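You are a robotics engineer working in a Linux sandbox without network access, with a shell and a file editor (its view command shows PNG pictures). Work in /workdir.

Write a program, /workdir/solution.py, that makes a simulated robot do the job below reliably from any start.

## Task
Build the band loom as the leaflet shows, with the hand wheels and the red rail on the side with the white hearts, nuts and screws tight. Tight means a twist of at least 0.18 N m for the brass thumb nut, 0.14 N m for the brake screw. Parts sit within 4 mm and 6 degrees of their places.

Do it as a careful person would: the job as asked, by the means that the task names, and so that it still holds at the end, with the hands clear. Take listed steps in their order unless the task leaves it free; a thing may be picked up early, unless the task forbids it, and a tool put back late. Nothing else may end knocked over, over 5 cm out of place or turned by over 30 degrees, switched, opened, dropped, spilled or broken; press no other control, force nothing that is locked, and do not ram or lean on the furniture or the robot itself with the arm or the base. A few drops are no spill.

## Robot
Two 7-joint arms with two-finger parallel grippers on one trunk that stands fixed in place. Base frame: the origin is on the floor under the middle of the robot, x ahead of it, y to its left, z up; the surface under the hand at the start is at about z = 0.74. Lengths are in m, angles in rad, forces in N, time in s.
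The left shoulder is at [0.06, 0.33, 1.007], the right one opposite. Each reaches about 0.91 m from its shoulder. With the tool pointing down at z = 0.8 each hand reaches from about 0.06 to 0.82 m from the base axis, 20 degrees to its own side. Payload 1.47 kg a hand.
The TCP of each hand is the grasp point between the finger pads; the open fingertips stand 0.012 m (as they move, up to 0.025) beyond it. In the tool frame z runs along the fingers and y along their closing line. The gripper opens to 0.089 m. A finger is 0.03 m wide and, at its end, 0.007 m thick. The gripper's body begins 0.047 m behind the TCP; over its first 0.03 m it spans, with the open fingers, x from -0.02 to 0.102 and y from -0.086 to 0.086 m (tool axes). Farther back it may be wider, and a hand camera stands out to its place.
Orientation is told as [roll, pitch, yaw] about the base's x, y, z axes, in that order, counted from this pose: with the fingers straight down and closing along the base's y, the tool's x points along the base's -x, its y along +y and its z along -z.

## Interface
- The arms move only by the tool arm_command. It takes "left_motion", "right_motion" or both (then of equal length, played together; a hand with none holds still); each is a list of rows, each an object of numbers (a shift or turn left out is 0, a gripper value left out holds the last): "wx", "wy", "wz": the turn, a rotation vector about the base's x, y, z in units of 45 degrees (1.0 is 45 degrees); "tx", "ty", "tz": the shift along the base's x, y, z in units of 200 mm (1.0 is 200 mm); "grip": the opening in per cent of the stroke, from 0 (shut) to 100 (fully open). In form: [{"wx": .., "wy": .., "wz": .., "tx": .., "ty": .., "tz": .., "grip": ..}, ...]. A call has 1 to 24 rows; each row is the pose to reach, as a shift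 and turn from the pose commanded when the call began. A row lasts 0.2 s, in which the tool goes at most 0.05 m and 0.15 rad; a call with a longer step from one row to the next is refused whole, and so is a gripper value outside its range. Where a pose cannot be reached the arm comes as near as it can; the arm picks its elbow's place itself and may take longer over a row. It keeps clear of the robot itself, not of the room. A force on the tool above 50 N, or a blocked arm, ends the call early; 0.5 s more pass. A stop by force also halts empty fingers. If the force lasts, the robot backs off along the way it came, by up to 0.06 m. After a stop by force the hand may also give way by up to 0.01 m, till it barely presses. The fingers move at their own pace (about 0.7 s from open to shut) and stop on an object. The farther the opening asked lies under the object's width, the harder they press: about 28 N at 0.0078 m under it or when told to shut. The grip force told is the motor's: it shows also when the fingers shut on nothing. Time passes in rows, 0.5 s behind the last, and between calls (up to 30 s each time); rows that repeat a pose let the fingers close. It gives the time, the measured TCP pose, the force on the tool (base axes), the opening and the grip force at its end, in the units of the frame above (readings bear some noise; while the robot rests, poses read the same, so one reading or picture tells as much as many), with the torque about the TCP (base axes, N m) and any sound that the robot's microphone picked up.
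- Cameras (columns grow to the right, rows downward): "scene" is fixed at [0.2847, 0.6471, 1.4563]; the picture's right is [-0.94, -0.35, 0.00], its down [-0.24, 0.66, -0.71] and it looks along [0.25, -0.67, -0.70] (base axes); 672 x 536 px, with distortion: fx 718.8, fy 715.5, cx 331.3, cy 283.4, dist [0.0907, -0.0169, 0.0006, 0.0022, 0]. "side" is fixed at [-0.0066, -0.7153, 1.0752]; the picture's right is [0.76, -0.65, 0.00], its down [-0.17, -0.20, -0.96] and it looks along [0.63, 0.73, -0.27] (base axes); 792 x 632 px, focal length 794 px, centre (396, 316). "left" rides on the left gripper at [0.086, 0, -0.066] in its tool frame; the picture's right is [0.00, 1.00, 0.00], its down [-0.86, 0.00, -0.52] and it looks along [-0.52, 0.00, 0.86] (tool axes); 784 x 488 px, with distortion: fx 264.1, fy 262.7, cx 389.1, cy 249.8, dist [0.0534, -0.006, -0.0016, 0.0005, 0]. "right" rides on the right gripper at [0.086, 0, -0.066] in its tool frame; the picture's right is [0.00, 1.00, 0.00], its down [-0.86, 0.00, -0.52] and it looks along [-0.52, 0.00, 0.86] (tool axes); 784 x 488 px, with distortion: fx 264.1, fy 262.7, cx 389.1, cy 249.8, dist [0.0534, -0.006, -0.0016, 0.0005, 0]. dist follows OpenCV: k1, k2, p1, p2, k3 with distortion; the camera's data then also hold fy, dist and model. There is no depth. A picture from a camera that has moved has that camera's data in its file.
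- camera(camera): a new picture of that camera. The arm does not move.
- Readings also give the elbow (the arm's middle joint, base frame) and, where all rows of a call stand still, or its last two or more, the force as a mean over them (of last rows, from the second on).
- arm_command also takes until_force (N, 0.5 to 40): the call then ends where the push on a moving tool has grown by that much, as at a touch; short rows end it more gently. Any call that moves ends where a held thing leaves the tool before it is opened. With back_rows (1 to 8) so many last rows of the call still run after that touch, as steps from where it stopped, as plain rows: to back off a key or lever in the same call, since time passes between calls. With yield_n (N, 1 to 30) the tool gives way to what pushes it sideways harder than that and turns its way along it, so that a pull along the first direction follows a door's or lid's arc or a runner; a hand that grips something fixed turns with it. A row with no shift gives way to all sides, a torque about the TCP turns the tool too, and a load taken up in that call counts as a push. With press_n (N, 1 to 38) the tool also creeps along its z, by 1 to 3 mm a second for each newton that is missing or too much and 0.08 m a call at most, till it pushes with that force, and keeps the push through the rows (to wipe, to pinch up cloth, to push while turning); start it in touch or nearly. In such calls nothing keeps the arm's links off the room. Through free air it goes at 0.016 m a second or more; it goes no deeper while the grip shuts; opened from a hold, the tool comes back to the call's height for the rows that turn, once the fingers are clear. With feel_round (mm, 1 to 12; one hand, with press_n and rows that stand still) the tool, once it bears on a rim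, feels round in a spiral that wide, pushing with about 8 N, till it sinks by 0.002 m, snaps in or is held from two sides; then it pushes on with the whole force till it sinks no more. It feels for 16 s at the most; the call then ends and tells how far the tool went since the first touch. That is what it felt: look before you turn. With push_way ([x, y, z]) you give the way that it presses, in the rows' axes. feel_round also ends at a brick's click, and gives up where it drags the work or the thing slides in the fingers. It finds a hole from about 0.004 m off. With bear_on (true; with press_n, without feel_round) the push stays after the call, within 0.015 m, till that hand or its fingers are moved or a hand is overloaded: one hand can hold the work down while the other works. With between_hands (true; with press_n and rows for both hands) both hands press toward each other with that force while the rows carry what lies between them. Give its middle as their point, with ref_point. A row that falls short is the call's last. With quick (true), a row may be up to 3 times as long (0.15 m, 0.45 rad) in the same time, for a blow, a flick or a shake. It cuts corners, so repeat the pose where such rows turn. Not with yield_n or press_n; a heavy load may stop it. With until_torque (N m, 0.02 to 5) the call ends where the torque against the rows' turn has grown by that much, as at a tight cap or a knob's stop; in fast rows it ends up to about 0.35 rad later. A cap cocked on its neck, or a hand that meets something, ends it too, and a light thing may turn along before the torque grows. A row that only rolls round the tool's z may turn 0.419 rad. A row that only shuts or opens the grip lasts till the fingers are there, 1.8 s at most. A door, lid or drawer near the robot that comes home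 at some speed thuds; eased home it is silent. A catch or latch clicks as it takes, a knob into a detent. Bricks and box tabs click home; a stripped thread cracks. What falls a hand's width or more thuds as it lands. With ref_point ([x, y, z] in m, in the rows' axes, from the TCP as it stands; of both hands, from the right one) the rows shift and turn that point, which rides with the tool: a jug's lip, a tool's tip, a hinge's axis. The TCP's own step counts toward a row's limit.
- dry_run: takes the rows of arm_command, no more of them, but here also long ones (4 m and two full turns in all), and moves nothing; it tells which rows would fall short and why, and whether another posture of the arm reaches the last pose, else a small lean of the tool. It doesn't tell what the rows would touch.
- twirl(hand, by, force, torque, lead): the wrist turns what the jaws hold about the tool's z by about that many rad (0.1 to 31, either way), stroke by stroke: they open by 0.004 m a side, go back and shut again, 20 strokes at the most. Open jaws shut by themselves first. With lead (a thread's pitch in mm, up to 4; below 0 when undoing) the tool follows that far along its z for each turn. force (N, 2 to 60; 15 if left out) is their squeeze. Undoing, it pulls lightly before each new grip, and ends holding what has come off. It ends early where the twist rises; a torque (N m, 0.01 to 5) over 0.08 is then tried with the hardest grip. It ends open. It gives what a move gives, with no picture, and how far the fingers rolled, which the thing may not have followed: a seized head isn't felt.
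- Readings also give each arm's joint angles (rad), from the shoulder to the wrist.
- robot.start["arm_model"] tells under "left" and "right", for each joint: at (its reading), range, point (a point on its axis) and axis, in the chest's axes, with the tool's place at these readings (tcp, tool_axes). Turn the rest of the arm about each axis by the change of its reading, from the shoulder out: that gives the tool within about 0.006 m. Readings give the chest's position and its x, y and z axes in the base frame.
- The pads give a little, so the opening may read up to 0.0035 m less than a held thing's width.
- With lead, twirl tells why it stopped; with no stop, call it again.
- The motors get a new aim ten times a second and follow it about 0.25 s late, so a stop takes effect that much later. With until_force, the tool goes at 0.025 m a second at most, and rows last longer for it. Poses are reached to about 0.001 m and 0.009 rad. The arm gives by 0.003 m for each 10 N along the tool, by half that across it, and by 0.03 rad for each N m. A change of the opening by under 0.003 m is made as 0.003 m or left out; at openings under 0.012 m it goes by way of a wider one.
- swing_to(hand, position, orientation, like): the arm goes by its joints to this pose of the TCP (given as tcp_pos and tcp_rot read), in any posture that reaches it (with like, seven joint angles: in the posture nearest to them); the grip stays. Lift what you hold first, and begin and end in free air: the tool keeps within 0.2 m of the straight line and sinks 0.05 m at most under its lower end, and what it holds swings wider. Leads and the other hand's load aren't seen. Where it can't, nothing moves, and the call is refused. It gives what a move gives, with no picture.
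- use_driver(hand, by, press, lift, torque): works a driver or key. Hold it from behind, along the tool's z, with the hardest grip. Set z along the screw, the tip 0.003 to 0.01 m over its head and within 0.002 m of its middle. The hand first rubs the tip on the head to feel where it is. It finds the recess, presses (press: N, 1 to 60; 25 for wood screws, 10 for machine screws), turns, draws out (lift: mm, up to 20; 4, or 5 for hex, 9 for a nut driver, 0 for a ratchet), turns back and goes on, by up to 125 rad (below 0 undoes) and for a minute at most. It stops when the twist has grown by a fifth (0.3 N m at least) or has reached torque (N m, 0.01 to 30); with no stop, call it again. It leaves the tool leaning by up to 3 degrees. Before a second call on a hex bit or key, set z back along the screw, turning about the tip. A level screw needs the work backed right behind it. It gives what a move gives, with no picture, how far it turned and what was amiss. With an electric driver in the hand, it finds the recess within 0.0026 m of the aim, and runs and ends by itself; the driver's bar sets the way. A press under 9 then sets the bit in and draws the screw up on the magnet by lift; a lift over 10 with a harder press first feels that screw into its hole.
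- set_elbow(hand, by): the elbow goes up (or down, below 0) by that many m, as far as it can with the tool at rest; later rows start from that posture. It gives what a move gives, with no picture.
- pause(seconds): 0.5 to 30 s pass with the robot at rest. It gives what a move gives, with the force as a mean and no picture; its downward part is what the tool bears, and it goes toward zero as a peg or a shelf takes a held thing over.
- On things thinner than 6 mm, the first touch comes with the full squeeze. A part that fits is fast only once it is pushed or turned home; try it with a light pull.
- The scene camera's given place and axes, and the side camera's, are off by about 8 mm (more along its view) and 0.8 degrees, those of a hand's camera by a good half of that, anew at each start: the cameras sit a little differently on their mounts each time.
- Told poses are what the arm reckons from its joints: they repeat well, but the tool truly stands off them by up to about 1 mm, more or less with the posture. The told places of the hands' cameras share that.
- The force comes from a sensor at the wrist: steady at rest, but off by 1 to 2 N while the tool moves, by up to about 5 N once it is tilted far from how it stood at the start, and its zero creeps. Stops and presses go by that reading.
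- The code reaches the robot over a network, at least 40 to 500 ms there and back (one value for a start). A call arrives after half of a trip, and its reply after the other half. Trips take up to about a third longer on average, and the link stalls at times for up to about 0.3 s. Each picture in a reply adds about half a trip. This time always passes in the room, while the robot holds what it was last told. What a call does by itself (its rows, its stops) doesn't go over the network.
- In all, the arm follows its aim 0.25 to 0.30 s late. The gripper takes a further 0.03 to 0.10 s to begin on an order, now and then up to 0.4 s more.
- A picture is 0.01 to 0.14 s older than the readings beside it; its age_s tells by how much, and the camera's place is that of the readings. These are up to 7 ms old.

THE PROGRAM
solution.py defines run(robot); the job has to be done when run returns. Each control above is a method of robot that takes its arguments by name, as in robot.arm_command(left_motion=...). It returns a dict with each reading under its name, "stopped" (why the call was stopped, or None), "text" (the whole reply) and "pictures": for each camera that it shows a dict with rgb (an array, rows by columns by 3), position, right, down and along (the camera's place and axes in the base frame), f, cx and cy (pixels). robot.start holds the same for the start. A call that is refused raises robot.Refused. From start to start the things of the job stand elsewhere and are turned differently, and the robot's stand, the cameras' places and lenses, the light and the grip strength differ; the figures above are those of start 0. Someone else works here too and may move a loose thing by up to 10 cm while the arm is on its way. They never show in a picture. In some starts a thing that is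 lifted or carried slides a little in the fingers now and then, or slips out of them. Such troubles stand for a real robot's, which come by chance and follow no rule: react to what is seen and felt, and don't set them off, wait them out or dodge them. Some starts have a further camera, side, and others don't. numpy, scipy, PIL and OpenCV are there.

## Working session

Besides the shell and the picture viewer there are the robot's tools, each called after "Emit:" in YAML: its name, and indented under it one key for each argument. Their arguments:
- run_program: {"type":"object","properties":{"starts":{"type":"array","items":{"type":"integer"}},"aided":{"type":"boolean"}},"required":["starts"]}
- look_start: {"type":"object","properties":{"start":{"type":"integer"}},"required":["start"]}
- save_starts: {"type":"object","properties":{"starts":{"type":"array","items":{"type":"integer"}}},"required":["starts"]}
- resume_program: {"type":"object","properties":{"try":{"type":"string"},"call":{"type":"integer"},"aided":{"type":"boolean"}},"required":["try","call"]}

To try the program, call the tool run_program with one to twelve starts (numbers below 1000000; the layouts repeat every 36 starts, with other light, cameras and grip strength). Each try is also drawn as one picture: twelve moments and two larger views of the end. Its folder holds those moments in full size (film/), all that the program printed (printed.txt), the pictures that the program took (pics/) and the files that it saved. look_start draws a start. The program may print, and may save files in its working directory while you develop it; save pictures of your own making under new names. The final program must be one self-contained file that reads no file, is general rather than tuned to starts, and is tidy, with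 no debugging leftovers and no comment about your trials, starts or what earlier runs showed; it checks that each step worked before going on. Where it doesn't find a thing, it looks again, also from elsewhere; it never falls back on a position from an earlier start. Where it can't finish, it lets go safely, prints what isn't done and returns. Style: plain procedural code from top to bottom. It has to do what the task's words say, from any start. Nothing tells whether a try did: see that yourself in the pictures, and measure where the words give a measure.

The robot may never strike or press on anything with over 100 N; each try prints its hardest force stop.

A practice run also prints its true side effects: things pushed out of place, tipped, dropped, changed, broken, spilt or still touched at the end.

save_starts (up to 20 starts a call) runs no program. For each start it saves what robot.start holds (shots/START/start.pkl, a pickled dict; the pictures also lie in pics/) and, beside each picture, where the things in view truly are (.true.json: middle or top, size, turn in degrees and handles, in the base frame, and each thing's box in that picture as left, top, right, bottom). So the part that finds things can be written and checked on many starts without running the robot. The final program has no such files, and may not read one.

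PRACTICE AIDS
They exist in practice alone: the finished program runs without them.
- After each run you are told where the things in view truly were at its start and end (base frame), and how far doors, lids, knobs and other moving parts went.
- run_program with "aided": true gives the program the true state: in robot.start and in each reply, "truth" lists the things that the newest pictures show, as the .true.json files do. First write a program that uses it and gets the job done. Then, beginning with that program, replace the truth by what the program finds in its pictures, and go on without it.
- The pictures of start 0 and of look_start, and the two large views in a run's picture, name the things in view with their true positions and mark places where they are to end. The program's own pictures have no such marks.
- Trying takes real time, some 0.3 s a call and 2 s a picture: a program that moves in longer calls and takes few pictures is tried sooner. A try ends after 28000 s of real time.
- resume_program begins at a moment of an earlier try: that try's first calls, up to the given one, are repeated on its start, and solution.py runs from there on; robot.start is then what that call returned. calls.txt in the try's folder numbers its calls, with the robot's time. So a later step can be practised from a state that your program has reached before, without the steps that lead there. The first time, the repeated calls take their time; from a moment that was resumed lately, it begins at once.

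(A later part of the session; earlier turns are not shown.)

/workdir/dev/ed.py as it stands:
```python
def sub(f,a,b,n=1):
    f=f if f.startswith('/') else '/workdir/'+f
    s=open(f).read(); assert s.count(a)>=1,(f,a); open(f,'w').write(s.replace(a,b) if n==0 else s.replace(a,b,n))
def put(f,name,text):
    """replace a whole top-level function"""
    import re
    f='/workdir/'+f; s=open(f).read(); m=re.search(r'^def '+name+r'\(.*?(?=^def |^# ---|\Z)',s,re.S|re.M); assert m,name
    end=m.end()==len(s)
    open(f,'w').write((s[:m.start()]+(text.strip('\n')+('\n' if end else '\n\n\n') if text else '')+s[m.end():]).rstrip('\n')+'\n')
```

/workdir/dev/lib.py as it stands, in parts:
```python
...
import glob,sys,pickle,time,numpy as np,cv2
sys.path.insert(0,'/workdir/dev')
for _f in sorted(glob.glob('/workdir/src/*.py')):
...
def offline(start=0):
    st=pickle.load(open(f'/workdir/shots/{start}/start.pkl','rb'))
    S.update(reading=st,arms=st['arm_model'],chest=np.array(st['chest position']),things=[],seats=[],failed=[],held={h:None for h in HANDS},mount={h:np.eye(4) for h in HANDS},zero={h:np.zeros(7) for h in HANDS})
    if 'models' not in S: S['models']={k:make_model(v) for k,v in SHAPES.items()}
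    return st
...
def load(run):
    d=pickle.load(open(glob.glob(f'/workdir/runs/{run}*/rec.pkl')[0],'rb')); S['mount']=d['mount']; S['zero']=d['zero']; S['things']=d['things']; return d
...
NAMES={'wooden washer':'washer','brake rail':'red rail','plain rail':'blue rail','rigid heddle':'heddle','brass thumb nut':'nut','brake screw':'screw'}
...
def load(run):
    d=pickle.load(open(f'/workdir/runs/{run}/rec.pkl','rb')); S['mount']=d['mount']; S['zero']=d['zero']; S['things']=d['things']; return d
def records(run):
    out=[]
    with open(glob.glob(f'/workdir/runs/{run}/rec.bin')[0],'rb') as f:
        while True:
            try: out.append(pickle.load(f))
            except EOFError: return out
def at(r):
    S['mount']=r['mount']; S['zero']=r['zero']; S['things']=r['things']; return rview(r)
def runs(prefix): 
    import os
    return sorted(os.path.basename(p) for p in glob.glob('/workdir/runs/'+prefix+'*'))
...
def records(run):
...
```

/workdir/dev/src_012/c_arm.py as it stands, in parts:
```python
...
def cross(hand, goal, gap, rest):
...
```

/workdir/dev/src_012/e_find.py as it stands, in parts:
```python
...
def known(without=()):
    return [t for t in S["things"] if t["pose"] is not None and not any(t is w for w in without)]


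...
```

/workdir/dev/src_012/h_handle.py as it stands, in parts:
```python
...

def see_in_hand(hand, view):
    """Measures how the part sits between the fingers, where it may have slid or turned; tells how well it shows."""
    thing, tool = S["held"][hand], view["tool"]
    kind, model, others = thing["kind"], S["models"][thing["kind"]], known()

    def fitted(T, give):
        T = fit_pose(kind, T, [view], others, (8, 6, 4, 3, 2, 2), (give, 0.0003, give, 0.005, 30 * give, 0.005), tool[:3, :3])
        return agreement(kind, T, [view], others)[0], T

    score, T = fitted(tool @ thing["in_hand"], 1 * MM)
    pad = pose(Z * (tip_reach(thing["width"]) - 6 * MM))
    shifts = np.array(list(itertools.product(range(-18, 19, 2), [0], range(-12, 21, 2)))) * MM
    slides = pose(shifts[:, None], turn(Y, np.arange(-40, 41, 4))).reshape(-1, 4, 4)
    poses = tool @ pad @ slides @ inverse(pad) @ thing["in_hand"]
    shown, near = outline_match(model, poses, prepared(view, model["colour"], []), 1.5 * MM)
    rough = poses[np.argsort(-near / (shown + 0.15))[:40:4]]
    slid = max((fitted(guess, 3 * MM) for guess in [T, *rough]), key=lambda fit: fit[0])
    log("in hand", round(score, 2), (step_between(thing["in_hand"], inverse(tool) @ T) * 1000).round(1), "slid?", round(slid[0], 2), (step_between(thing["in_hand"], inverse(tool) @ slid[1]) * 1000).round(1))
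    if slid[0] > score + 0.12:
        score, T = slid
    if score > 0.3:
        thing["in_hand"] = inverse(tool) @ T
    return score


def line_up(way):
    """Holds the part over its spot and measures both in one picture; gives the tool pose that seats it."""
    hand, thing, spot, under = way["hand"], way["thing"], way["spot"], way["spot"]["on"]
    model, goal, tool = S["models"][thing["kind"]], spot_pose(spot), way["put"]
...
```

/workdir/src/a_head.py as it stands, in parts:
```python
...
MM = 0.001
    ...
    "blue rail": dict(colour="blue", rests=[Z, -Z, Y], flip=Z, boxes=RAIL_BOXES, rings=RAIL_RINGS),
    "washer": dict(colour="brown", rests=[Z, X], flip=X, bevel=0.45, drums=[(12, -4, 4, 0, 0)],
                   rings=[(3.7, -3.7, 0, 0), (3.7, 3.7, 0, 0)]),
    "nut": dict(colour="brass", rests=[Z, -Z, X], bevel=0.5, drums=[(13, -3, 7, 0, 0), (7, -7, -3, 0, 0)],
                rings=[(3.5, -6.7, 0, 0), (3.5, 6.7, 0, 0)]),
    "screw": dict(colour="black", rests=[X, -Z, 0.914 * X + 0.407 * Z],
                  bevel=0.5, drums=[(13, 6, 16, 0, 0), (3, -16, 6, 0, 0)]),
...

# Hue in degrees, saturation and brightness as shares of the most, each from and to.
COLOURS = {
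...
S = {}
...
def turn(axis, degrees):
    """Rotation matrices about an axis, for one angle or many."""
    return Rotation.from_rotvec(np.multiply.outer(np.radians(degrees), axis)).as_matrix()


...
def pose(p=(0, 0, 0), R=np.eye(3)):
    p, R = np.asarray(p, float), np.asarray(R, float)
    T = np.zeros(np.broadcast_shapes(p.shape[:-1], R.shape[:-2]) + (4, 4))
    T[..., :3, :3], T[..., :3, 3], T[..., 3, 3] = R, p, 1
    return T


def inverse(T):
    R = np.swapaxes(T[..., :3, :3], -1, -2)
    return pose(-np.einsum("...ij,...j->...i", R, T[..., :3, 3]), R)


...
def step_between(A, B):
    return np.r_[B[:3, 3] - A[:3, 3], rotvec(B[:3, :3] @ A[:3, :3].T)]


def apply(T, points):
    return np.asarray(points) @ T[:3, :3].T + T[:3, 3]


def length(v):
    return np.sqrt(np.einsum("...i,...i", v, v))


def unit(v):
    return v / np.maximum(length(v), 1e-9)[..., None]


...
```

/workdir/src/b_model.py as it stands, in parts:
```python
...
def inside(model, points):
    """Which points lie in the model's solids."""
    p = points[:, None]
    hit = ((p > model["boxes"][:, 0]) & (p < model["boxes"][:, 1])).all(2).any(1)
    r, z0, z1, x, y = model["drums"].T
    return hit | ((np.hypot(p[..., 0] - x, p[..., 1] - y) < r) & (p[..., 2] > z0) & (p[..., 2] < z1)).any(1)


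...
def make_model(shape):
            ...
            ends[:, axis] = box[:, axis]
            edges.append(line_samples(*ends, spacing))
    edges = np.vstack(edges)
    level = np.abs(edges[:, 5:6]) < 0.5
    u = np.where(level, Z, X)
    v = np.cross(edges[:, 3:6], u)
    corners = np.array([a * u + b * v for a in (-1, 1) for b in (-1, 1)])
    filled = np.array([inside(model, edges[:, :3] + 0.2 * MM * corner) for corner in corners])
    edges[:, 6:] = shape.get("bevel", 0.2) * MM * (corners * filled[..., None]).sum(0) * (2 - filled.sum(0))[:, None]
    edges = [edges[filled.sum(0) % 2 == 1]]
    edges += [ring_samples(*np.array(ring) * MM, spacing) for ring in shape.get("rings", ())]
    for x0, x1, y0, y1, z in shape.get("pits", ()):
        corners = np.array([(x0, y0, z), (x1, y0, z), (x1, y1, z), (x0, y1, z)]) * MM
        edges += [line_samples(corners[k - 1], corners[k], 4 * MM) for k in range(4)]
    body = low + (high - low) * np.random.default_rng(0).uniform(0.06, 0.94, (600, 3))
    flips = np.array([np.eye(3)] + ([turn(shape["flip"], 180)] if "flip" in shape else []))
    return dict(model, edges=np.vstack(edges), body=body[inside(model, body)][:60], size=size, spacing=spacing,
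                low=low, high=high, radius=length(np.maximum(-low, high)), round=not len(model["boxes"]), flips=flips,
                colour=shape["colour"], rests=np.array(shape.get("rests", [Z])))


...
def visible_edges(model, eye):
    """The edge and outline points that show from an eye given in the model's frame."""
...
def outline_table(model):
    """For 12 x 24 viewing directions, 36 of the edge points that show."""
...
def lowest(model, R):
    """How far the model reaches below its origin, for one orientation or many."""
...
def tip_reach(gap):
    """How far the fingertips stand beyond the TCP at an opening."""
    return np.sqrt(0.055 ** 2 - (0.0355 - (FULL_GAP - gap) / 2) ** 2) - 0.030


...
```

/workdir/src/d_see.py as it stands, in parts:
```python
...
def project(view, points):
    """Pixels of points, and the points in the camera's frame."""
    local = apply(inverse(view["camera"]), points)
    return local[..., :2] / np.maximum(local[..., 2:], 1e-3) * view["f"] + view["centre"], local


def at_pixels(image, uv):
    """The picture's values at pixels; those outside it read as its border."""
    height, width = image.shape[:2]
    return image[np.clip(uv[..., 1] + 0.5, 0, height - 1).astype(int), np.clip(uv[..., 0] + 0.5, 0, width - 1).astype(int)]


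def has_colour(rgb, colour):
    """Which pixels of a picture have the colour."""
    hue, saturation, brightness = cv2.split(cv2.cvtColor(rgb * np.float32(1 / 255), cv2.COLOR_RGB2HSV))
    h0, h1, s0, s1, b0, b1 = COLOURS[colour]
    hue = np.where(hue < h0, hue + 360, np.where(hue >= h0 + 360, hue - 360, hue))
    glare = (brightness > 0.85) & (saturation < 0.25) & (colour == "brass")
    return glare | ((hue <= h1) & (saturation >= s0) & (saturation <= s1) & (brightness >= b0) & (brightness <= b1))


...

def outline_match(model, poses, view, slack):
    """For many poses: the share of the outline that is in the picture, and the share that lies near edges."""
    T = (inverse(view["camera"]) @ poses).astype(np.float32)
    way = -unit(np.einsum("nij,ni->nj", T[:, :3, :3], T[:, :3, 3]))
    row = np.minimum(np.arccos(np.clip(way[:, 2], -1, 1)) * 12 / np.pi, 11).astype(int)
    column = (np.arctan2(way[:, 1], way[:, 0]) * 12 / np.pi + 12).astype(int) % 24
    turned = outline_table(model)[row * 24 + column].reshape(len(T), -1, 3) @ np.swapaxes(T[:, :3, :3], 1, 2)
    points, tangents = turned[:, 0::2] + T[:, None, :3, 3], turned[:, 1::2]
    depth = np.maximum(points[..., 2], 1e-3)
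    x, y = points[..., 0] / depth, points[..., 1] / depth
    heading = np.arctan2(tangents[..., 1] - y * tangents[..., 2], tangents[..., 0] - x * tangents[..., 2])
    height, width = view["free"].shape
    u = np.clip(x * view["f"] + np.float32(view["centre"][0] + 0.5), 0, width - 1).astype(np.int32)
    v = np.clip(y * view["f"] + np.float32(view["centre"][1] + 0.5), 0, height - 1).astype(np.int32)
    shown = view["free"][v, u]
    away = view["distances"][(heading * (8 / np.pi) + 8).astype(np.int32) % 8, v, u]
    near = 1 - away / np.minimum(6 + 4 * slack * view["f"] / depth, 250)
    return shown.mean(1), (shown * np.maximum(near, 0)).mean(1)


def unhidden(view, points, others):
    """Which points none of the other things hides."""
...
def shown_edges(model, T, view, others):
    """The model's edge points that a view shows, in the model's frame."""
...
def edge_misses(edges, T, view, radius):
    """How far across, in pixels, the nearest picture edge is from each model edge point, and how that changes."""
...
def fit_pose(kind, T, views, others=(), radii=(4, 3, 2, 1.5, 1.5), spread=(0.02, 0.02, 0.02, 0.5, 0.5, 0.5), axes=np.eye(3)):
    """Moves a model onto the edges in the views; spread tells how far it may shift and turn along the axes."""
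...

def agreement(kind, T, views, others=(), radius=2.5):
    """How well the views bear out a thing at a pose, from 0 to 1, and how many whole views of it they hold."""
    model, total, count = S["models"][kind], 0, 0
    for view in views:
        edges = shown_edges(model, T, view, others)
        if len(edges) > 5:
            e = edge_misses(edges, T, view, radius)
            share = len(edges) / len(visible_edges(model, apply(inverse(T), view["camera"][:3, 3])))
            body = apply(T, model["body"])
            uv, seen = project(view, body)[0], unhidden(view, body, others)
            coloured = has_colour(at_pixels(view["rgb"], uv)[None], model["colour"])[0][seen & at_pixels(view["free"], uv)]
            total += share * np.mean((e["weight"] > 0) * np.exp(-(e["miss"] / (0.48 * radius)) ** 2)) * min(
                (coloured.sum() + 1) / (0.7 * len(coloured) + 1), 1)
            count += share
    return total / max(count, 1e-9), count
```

```bash
cd /workdir; python3 - <<'EOF'
import sys; sys.path.insert(0,'/workdir/dev')
from ed import *
f='src/a_head.py'
sub(f,'bevel=0.45, drums=[(12, -4, 4, 0, 0)],\n                   rings=[(3.7, -3.7, 0, 0), (3.7, 3.7, 0, 0)]','bevel=0.35, drums=[(12, -4, 4, 0, 0)],\n                   rings=[(3.7, -4, 0, 0), (3.7, 4, 0, 0)]')
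sub(f,'rests=[Z, -Z, X], bevel=0.5, drums','rests=[Z, -Z, X], bevel=0.35, drums')
sub(f,'rings=[(3.5, -6.7, 0, 0), (3.5, 6.7, 0, 0)]','rings=[(3.5, -7, 0, 0), (3.5, 7, 0, 0)]')
sub(f,'"screw": dict(colour="black", rests=[X, -Z, 0.914 * X + 0.407 * Z],','"screw": dict(colour="grey", rests=[X, -Z, 0.914 * X + 0.407 * Z], shank=range(-14, 3, 2),')
sub('src/b_model.py','shape.get("bevel", 0.2)','shape.get("bevel", 0.12)')
s=open('/workdir/'+f).read(); a=s.index('# Hue in degrees'); b=s.index('S = {}')
s=s[:a]+'''# Ranges of hue in degrees, and of saturation and brightness as shares of the most.
COLOURS = {
    "blue": [(190, 245, 0.2, 1, 0.08, 1)], "green": [(95, 180, 0.12, 1, 0.08, 1)], "red": [(-25, 16, 0.3, 1, 0.12, 1)],
    "wood": [(18, 62, 0.15, 0.85, 0.15, 1)], "orange": [(14, 45, 0.35, 1, 0.12, 1)], "brown": [(0, 33, 0.15, 0.9, 0.12, 1)],
    "cream": [(15, 75, 0.03, 0.75, 0.2, 1)], "white": [(0, 360, 0, 0.3, 0.4, 1)], "striped": [(180, 430, 0, 1, 0.15, 1)],
    "brass": [(30, 85, 0.18, 1, 0.12, 1), (0, 360, 0, 0.25, 0.85, 1)],
    "grey": [(0, 360, 0, 0.19, 0, 0.7), (180, 440, 0, 0.28, 0, 0.6), (0, 360, 0, 0.5, 0, 0.14)],
}

'''+s[b:]
open('/workdir/'+f,'w').write(s)
put('src/d_see.py','has_colour','''
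def has_colour(rgb, colour):
    """Which pixels of a picture have the colour."""
    hue, saturation, brightness = cv2.split(cv2.cvtColor(rgb * np.float32(1 / 255), cv2.COLOR_RGB2HSV))
    return np.any([((hue - h0) % 360 <= h1 - h0) & (saturation >= s0) & (saturation <= s1) & (brightness >= b0)
                   & (brightness <= b1) for h0, h1, s0, s1, b0, b1 in COLOURS[colour]], 0)
''')
sub('src/b_model.py','''    return dict(model, edges=np.vstack(edges), body=body[inside(model, body)][:60], size=size, spacing=spacing,
''','''    body = body[inside(model, body)][:60]
    patches = [body] + ([np.outer(shape["shank"], Z * MM)] if "shank" in shape else [])
    return dict(model, edges=np.vstack(edges), body=body, patches=patches, size=size, spacing=spacing,
''')
put('src/d_see.py','agreement','''
def colour_share(model, T, view, others):
    """How well the thing's colour shows where it should, from 0 to 1."""
    shares = [1]
    for patch in model["patches"]:
        points = apply(T, patch)
        uv = project(view, points)[0]
        coloured = has_colour(at_pixels(view["rgb"], uv)[None], model["colour"])[0]
        coloured = coloured[unhidden(view, points, others) & at_pixels(view["free"], uv)]
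        shares.append((coloured.sum() + 1) / (0.7 * len(coloured) + 1))
    return min(shares)


def agreement(kind, T, views, others=(), radius=2.5):
    """How well the views bear out a thing at a pose, from 0 to 1, and how many whole views of it they hold."""
    model, total, count = S["models"][kind], 0, 0
    for view in views:
        edges = shown_edges(model, T, view, others)
        if len(edges) > 5:
            e = edge_misses(edges, T, view, radius)
            share = len(edges) / len(visible_edges(model, apply(inverse(T), view["camera"][:3, 3])))
            on_edges = np.mean((e["weight"] > 0) * np.exp(-(e["miss"] / (0.48 * radius)) ** 2))
            total, count = total + share * on_edges * colour_share(model, T, view, others), count + share
    return total / max(count, 1e-9), count
''')
put('src/d_see.py','outline_match','''
def outline_match(model, poses, view, slack, edges=None):
    """For many poses: the share of the outline that is in the picture, and the share that lies near edges."""
    T = (inverse(view["camera"]) @ poses).astype(np.float32)
    if edges is None:
        way = -unit(np.einsum("nij,ni->nj", T[:, :3, :3], T[:, :3, 3]))
        row = np.minimum(np.arccos(np.clip(way[:, 2], -1, 1)) * 12 / np.pi, 11).astype(int)
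        column = (np.arctan2(way[:, 1], way[:, 0]) * 12 / np.pi + 12).astype(int) % 24
        edges = outline_table(model)[row * 24 + column]
    turned = edges.reshape(*edges.shape[:-2], -1, 3).astype(np.float32) @ np.swapaxes(T[:, :3, :3], 1, 2)
    points, tangents = turned[:, 0::2] + T[:, None, :3, 3], turned[:, 1::2]
    depth = np.maximum(points[..., 2], 1e-3)
    x, y = points[..., 0] / depth, points[..., 1] / depth
    heading = np.arctan2(tangents[..., 1] - y * tangents[..., 2], tangents[..., 0] - x * tangents[..., 2])
    height, width = view["free"].shape
    u = np.clip(x * view["f"] + np.float32(view["centre"][0] + 0.5), 0, width - 1).astype(np.int32)
    v = np.clip(y * view["f"] + np.float32(view["centre"][1] + 0.5), 0, height - 1).astype(np.int32)
    shown = view["free"][v, u]
    away = view["distances"][(heading * (8 / np.pi) + 8).astype(np.int32) % 8, v, u]
    near = 1 - away / np.minimum(6 + 4 * slack * view["f"] / depth, 250)
    return shown.mean(1), (shown * np.maximum(near, 0)).mean(1)
''')
put('src/h_handle.py','see_in_hand','''
def see_in_hand(hand, view):
    """Measures how the part sits between the fingers, where it may have slid; tells how well it shows."""
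    thing, tool, others = S["held"][hand], view["tool"], known()
    kind, start, view = thing["kind"], view["tool"] @ thing["in_hand"], dict(view, gap=view["gap"] + 3 * MM)
    model, level = S["models"][kind], unit(np.cross(tool[:3, 1], Z))
    axes = np.stack([level, tool[:3, 1], np.cross(level, tool[:3, 1])], 1)
    pad = pose(apply(tool, Z * (tip_reach(thing["width"]) - 6 * MM)), axes)
    expected = len(shown_edges(model, start, view, others))

    def support(T):
        return agreement(kind, T, [view], others)[0] * min(len(shown_edges(model, T, view, others)) / max(expected, 1), 1)

    def worth(T):
        step = np.abs(step_between(np.eye(4), inverse(pad) @ T @ inverse(start) @ pad))
        return support(T) - 0.08 - step @ [12, 0, 4, 0, 0.35, 0]

    best = fit_pose(kind, start, [view], others, (3, 2, 2), (15e-5, 6e-4, 15e-5, 0.003, 0.002, 0.003), axes)
    guesses = [pad @ pose(np.array([aside, 0, 0]) * MM + drop * MM * -axes[2], turn(Y, angle)) @ inverse(pad) @ start
               for drop in (-3, 0, 3, 6, 10, 15) for aside in (0,) for angle in (0, -6, 6, -13, 13, -22, 22)]
    fits = [fit_pose(kind, T, [view], others, (6, 4, 3, 2), (7e-4, 6e-4, 0.004, 0.003, 0.04, 0.003), axes) for T in guesses]
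    slid = max(fits, key=worth)
    log("in hand", round(support(best), 2), (step_between(thing["in_hand"], inverse(tool) @ best) * 1000).round(1), "slid?", round(worth(slid), 2), (step_between(start, slid) * 1000).round(1))
    best = slid if worth(slid) > support(best) else best
    if support(best) > 0.3:
        thing["in_hand"] = inverse(tool) @ best
    return support(best)
''')
EOF
cat > dev/h1.py <<'EOF'
"""in-hand test: first picture of each grasp, as is and with made-up slides"""
import sys; sys.path.insert(0,'/workdir/dev')
from lib import *
import lib
offline(); lib.log=lambda *a:None
rng=np.random.default_rng(int(sys.argv[1])); out=[]
for run in runs('012')[int(sys.argv[1])::2]:
    R=records(run); prev=None
    for i,r in enumerate(R):
        first=r['held'] and not prev; prev=r['held']
        if not first: continue
        v=at(r); h=r['hand']; k=r['held']['kind']; m=S['models'][k]; P=v['tool']@r['held']['in_hand']; c=apply(P,(m['low']+m['high'])/2)
        ts=[np.array(t['centre'])-c for t in r['truth'] if NAMES.get(t['name'],t['name'])==k]
        d=min(ts,key=length)*1000 if ts else np.full(3,99)
        if (length(d)>12 and k!='screw'): continue
        S['held'][h]=t=dict(r['held']); t0=time.time(); s=see_in_hand(h,v); dt=time.time()-t0; Q=v['tool']@t['in_hand']; st=step_between(P,Q)*1000
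        if length(st[:3])>1.2 or length(st[3:])>15 or length(d)>2.6 and length(d)<20 or s<0.5: print(run[9:],i,k,'score',round(s,2),'step',st.round(1),'true',d.round(1))
        errs=[]
        for n in range(2):
            y=v['tool'][:3,1]; lev=unit(np.cross(y,Z)); up=np.cross(lev,y); up*=np.sign(up[2])
            pad=pose(apply(v['tool'],Z*(tip_reach(t['width'])-6*MM)))
            drop,side,ang=rng.uniform(2,9),rng.normal(0,0.7),rng.normal(0,1.5 if n==0 else 8)
            W=pad@pose((drop*up+side*lev)*MM,turn(y,ang))@inverse(pad)@Q
            S['held'][h]=u=dict(t,in_hand=inverse(v['tool'])@W); see_in_hand(h,v); e=step_between(Q,v['tool']@u['in_hand'])
            tip=e[:3]+np.cross(e[3:],-Z*lowest(m,Q[:3,:3]))
            errs.append([tip@lev*1000,tip@up*1000,np.degrees(e[3:]@y)])
        out.append((k,s,st,errs,dt,(inverse(v['tool'])@Q-r['held']['in_hand'])[:3,3]*1000))
pickle.dump(out,open(f'/tmp/h{sys.argv[1]}.pkl','wb'))
EOF
cat > dev/h1.sh <<'EOF'
cd /workdir; export OMP_NUM_THREADS=1; (python3 dev/h1.py 0 >/tmp/a0 & python3 dev/h1.py 1 >/tmp/a1; wait); cat /tmp/a0 /tmp/a1
python3 - <<'E'
import pickle,numpy as np
np.set_printoptions(precision=2,suppress=True,linewidth=170)
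o=sum((pickle.load(open(f'/tmp/h{i}.pkl','rb')) for i in (0,1)),[])
for k in sorted({a[0] for a in o}):
    r=[a for a in o if a[0]==k]; e=np.abs(np.array([a[3] for a in r]))
    print(f"{k:13}",len(r),'score',np.percentile([a[1] for a in r],[0,50]),'bias',np.median([a[5] for a in r],0),'err50',np.median(e[:,0],0),'err90',np.percentile(e[:,0],90,0),'turned',np.median(e[:,1],0),np.percentile(e[:,1],90,0),'s',round(np.mean([a[4] for a in r]),1))
E
EOF
bash dev/h1.sh
```

```text
36 33 notched post score 0.76 step [-1.8  0.6 -4.3  0.3  2.7  0.2] true [-1.4  0.3 -3.5]
36 71 red rail score 0.63 step [ -1.   -0.9   1.1 -18.   -0.1  -0.8] true [-0.8 -0.7  1.1]
36 77 washer score 0.69 step [ -0.5  -0.2   1.4 -34.1   0.1  -0. ] true [-0.8 -0.1 -0. ]
36 80 washer score 0.69 step [ 0.7 -0.   0.8 33.5  0.1  0.1] true [-0.1 -1.1  0.7]
36 83 nut score 0.71 step [  0.4  -0.2   1.1  26.6 -46.1   0. ] true [ 0.  -0.8  0.7]
36 109 nut score 0.75 step [  0.1  -0.6   1.8 -52.5 -52.3   0. ] true [-0.4 -0.   0.5]
36 137 screw score 0.73 step [-0.9  0.2  1.4 -2.   0.2 -0. ] true [ -48.9 -199.9 -103.6]
36 157 screw score 0.63 step [-0.3 -0.2  1.7 13.8 13.5  0.1] true [ -49.8 -200.2 -103.1]
36 248 screw score 0.63 step [-0.4 -0.2  1.3 13.4 13.1  0. ] true [ -49.4 -200.2 -103.3]
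36 262 screw score 0.67 step [-0.8 -0.2  2.3  0.1 -0.2 -0. ] true [-0.6 -0.3  1.6]
38 25 notched post score 0.68 step [-0.6 -0.7  0.8  2.6 -1.4  0.3] true [-0.5 -1.5  1.2]
38 40 notched post score 0.57 step [-0.7 -1.1  0.2 -0.6 -3.4  0.7] true [ 0.9 -0.5  1.4]
38 46 notched post score 0.78 step [-0.7  2.7  1.8 63.9 -0.8 -0.4] true [-0.6 -0.5  0.2]
38 49 notched post score 0.68 step [ -0.9   0.3   0.9 -31.1  -1.5  -0. ] true [0.8 0.6 0.2]
38 71 notched post score 0.63 step [-0.9 -0.3 -0.1 40.   0.1  0.4] true [-0.2  0.2  0.3]
38 74 notched post score 0.68 step [-0.1 -1.1 -1.6  1.2 52.6  0. ] true [ 0.8 -0.5 -1.8]
38 87 notched post score 0.55 step [-0.9 -1.3 -3.9  0.9  9.7 -0.3] true [-0.3 -0.6 -4. ]
38 99 grooved post score 0.75 step [-1.5 -0.9  0.2  0.3 -3.7 -0.6] true [-1.  -0.7  0. ]
38 102 grooved post score 0.74 step [-0.1 -0.9 -1.1  4.  -8.   0.2] true [ 1.3  0.3 -0.9]
38 142 grooved post score 0.68 step [-0.9 -1.  -0.1  3.7 12.8  1.2] true [-1.  -0.9 -0.1]
41 39 notched post score 0.7 step [-0.9 -1.2  1.4 22.8 -2.   0.1] true [-0.8 -0.8  0.7]
41 42 notched post score 0.69 step [-1.9 -0.1  0.6 -1.3 -9.5  0.6] true [-1.  -0.1  0.4]
41 90 notched post score 0.69 step [  0.1  -0.2  -2.1   6.2 -11.6   1.8] true [ 1.6  1.1 -2.1]
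48 34 notched post score 0.54 step [ -0.2  -0.9   0.8   1.6 -19.5   0.6] true [ 0.2 -0.3  1.9]
48 37 notched post score 0.82 step [  0.4  -0.3  -4.8 -44.9  -0.1   0.3] true [ 0.2 -0.1 -2.4]
48 48 notched post score 0.48 step [ 0.  -0.4  0.   1.5 -0.6  0.3] true [1.  0.4 1. ]
48 78 notched post score 0.65 step [ -0.6  -1.3  -4.2 -43.5  40.7  -0.2] true [-0.8 -0.8 -0.5]
55 25 notched post score 0.54 step [ -0.4  -0.8   0.7   1.4 -17.2   0.6] true [ 0.4 -0.7  0.2]
55 31 notched post score 0.53 step [ 0.1 -1.   2.4  1.1  0.1  0. ] true [ 0.9 -1.6  2.2]
55 34 notched post score 0.69 step [-0.5 -1.3  1.1  1.9 -3.2  0.7] true [ 0.6 -1.9  2.1]
66 37 notched post score 0.68 step [ 0.  -0.4 -1.2  1.3 -4.1 -0.1] true [ 0.7 -0.6 -0.1]
66 58 red rail score 0.7 step [-0.   0.1  1.2 -4.4 -0.  -0.6] true [ 0.8 -0.6  0.7]
66 61 blue rail score 0.74 step [ -0.7  -0.3   1.9 -14.9  -0.1   1.4] true [-0.  -1.2  1.4]
66 64 washer score 0.77 step [ -0.5  -0.1   2.4 -38.9   0.1  -0.1] true [-0.4  0.5  1.6]
66 71 washer score 0.66 step [ -0.5  -0.4   3.4 -87.1  -0.3  -0.5] true [0.4 1.5 0.6]
66 82 nut score 0.69 step [-0.3  0.3  0.6 12.5 21.6  0.1] true [-0.1  0.3  0.5]
66 99 nut score 0.67 step [  0.3  -0.    1.3  54.6 -55.2   0.1] true [0.9 0.1 0.9]
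66 226 screw score 0.53 step [-0.7 -0.4 -0.4 47.3 -0.  -0.2] true [-0.4 -2.2 -0.7]
66 245 screw score 0.72 step [ -0.2   0.6   0.5  -0.1 -20.4   0.3] true [-84.3 106.9  63.2]
66 248 screw score 0.56 step [  0.6  -0.8   1.3 -18.4   0.2  -0. ] true [  -4.3 -216.7  -32.9]
37 25 notched post score 0.58 step [-0.2 -0.9  0.9  5.3 -1.3  0.7] true [-0.  -0.2  0.4]
37 34 notched post score 0.7 step [-1.  -1.4  0.5  5.  -0.3 -0.1] true [-1.  -1.   0.4]
37 40 grooved post score 0.5 step [-1.2 -0.7  1.   5.2  6.1  1.4] true [-1.6  0.   0.2]
37 43 grooved post score 0.67 step [ 0.1 -1.   0.8 -0.5 10.1 -0.2] true [ 0.1 -1.   0.3]
37 55 red rail score 0.83 step [-1.  -0.1  0.8  0.8 -0.2 -0.7] true [-0.6  0.6 -0. ]
37 58 blue rail score 0.78 step [  0.3  -0.8   0.7 -23.2   0.1   1.7] true [-0.3 -0.3  0.5]
37 61 washer score 0.47 step [-0.5  0.1  0.1 -0.   0.2  0. ] true [-0.6 -0.3  0.9]
37 64 washer score 0.68 step [ 0.2  0.4  2.  69.3  0.3  0.3] true [ 0.3 -0.5  0.9]
37 67 nut score 0.76 step [ -0.9  -0.5   0.8 -26.7  46.6  -0.2] true [-0.2 -0.5  0.6]
39 114 notched post score 0.75 step [ -0.7   0.5  -5.2   0.4 -18.    0.4] true [-0.   1.  -4.3]
39 132 notched post score 0.58 step [0.8 0.4 1.1 6.3 0.6 2.3] true [ 0.2 -0.4  0.3]
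39 135 notched post score 0.74 step [   0.7   -1.6   -3.4 -191.3    2.4    0.1] true [-0.7 -4.  -5.1]
39 148 grooved post score 0.79 step [ 0.5  0.5  1.5 -2.8  1.9  1. ] true [-0.1  0.   0.7]
39 160 cloth beam score 0.64 step [-0.1  0.1  1.3 -0.2 -3.6  3.6] true [-2.3  0.2  0.8]
39 166 blue rail score 0.69 step [ -0.6   0.2   1.3 -40.1   1.6   3. ] true [-0.1  0.3 -0.2]
39 169 washer score 0.74 step [  0.5   0.2   2.1 -39.2  -0.   -0.2] true [0.4 0.7 1.2]
39 172 washer score 0.63 step [  0.1  -0.6   3.4 -70.   -0.   -0.4] true [0.2 1.2 1.2]
39 175 nut score 0.69 step [-0.6  0.8  0.9 26.6 46.9  0. ] true [-0.4  1.4  0.7]
39 203 nut score 0.71 step [-0.3  0.7  0.6 29.  50.7 -0.3] true [0.2 1.  1.1]
45 25 notched post score 0.75 step [-1.4 -0.1  0.1 -0.6 -9.8 -0. ] true [-1.2  0.   0.6]
45 54 grooved post score 0.76 step [ -0.5  -0.6  -2.    0.3 -13.6  -0.5] true [ 0.1 -0.9 -2.2]
45 79 washer score 0.67 step [  0.5  -0.4   2.2 -75.    0.2   0.3] true [-0.3  0.7  0.4]
45 82 washer score 0.74 step [  0.4  -0.1   1.5 -40.6  -0.    0. ] true [-0.3 -0.4  1.1]
45 85 nut score 0.73 step [ -0.4   0.1   2.   26.5 -45.8  -0.1] true [-0.9 -0.1  1. ]
45 123 nut score 0.69 step [  0.    0.    2.2 -29.4 -51.2  -0.1] true [-0.8  0.6  1. ]
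45 136 nut score 0.73 step [ -1.   -0.    1.  -82.3 141.3   0.5] true [-0.4 -0.2  1.5]
52 78 notched post score 0.61 step [ -1.    0.1  -6.  -34.8   1.3  -0.2] true [-0.4  0.6 -3.9]
52 111 notched post score 0.6 step [-1.   0.6 -0.8 -0.2  0.7 -1.3] true [-0.3  0.3 -0.2]
57 28 notched post score 0.76 step [  0.5   0.1  -0.2 -35.5  -1.    0.5] true [ 1.1 -0.4  1.3]
57 43 notched post score 0.7 step [ -0.7   0.6   0.3  -0.5 -15.8   0. ] true [0.6 0.8 0.5]
blue rail     5 score [0.69 0.78] bias [ 0.02  0.34 -0.69] err50 [0.11 0.1  0.32] err90 [0.63 1.09 1.14] turned [0.19 0.64 0.3 ] [1.06 1.04 0.58] s 0.4
cloth beam    5 score [0.59 0.64] bias [ 0.09 -0.05 -0.37] err50 [0.04 0.29 0.26] err90 [0.66 0.59 0.91] turned [0.09 0.27 0.11] [1.   0.48 0.82] s 0.4
grooved post  22 score [0.5  0.74] bias [-0.12 -0.01 -0.12] err50 [0.21 0.14 0.29] err90 [0.83 0.58 0.82] turned [0.28 0.22 0.28] [2.37 1.38 1.21] s 0.4
notched post  65 score [0.48 0.68] bias [-0.06  0.14 -0.06] err50 [0.31 0.38 0.35] err90 [1.08 1.28 1.94] turned [0.5  0.32 0.34] [3.13 1.41 4.19] s 0.3
nut           11 score [0.56 0.71] bias [-0.31 -0.03 -1.01] err50 [0.43 0.4  0.87] err90 [0.98 0.78 1.31] turned [0.99 0.7  0.77] [2.14 1.51 6.37] s 0.4
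red rail      5 score [0.58 0.7 ] bias [ 0.07 -0.03 -0.82] err50 [0.08 0.2  0.3 ] err90 [0.2 0.6 1.3] turned [0.22 0.53 0.33] [1.35 1.11 0.94] s 0.4
screw         8 score [0.53 0.63] bias [ 0.04  0.56 -1.18] err50 [0.31 0.26 0.52] err90 [4.19 1.45 8.75] turned [1.06 0.42 1.38] [ 4.83  2.54 10.17] s 0.4
warp beam     5 score [0.65 0.72] bias [-0.14 -0.11 -0.27] err50 [0.09 0.31 0.38] err90 [0.28 0.53 0.48] turned [0.32 0.46 0.38] [ 5.83  7.14 15.35] s 0.5
washer        10 score [0.47 0.69] bias [ 0.13  0.31 -2.06] err50 [0.24 0.32 0.51] err90 [0.77 0.74 0.71] turned [0.56 0.53 0.98] [1.29 1.21 1.23] s 0.4
```

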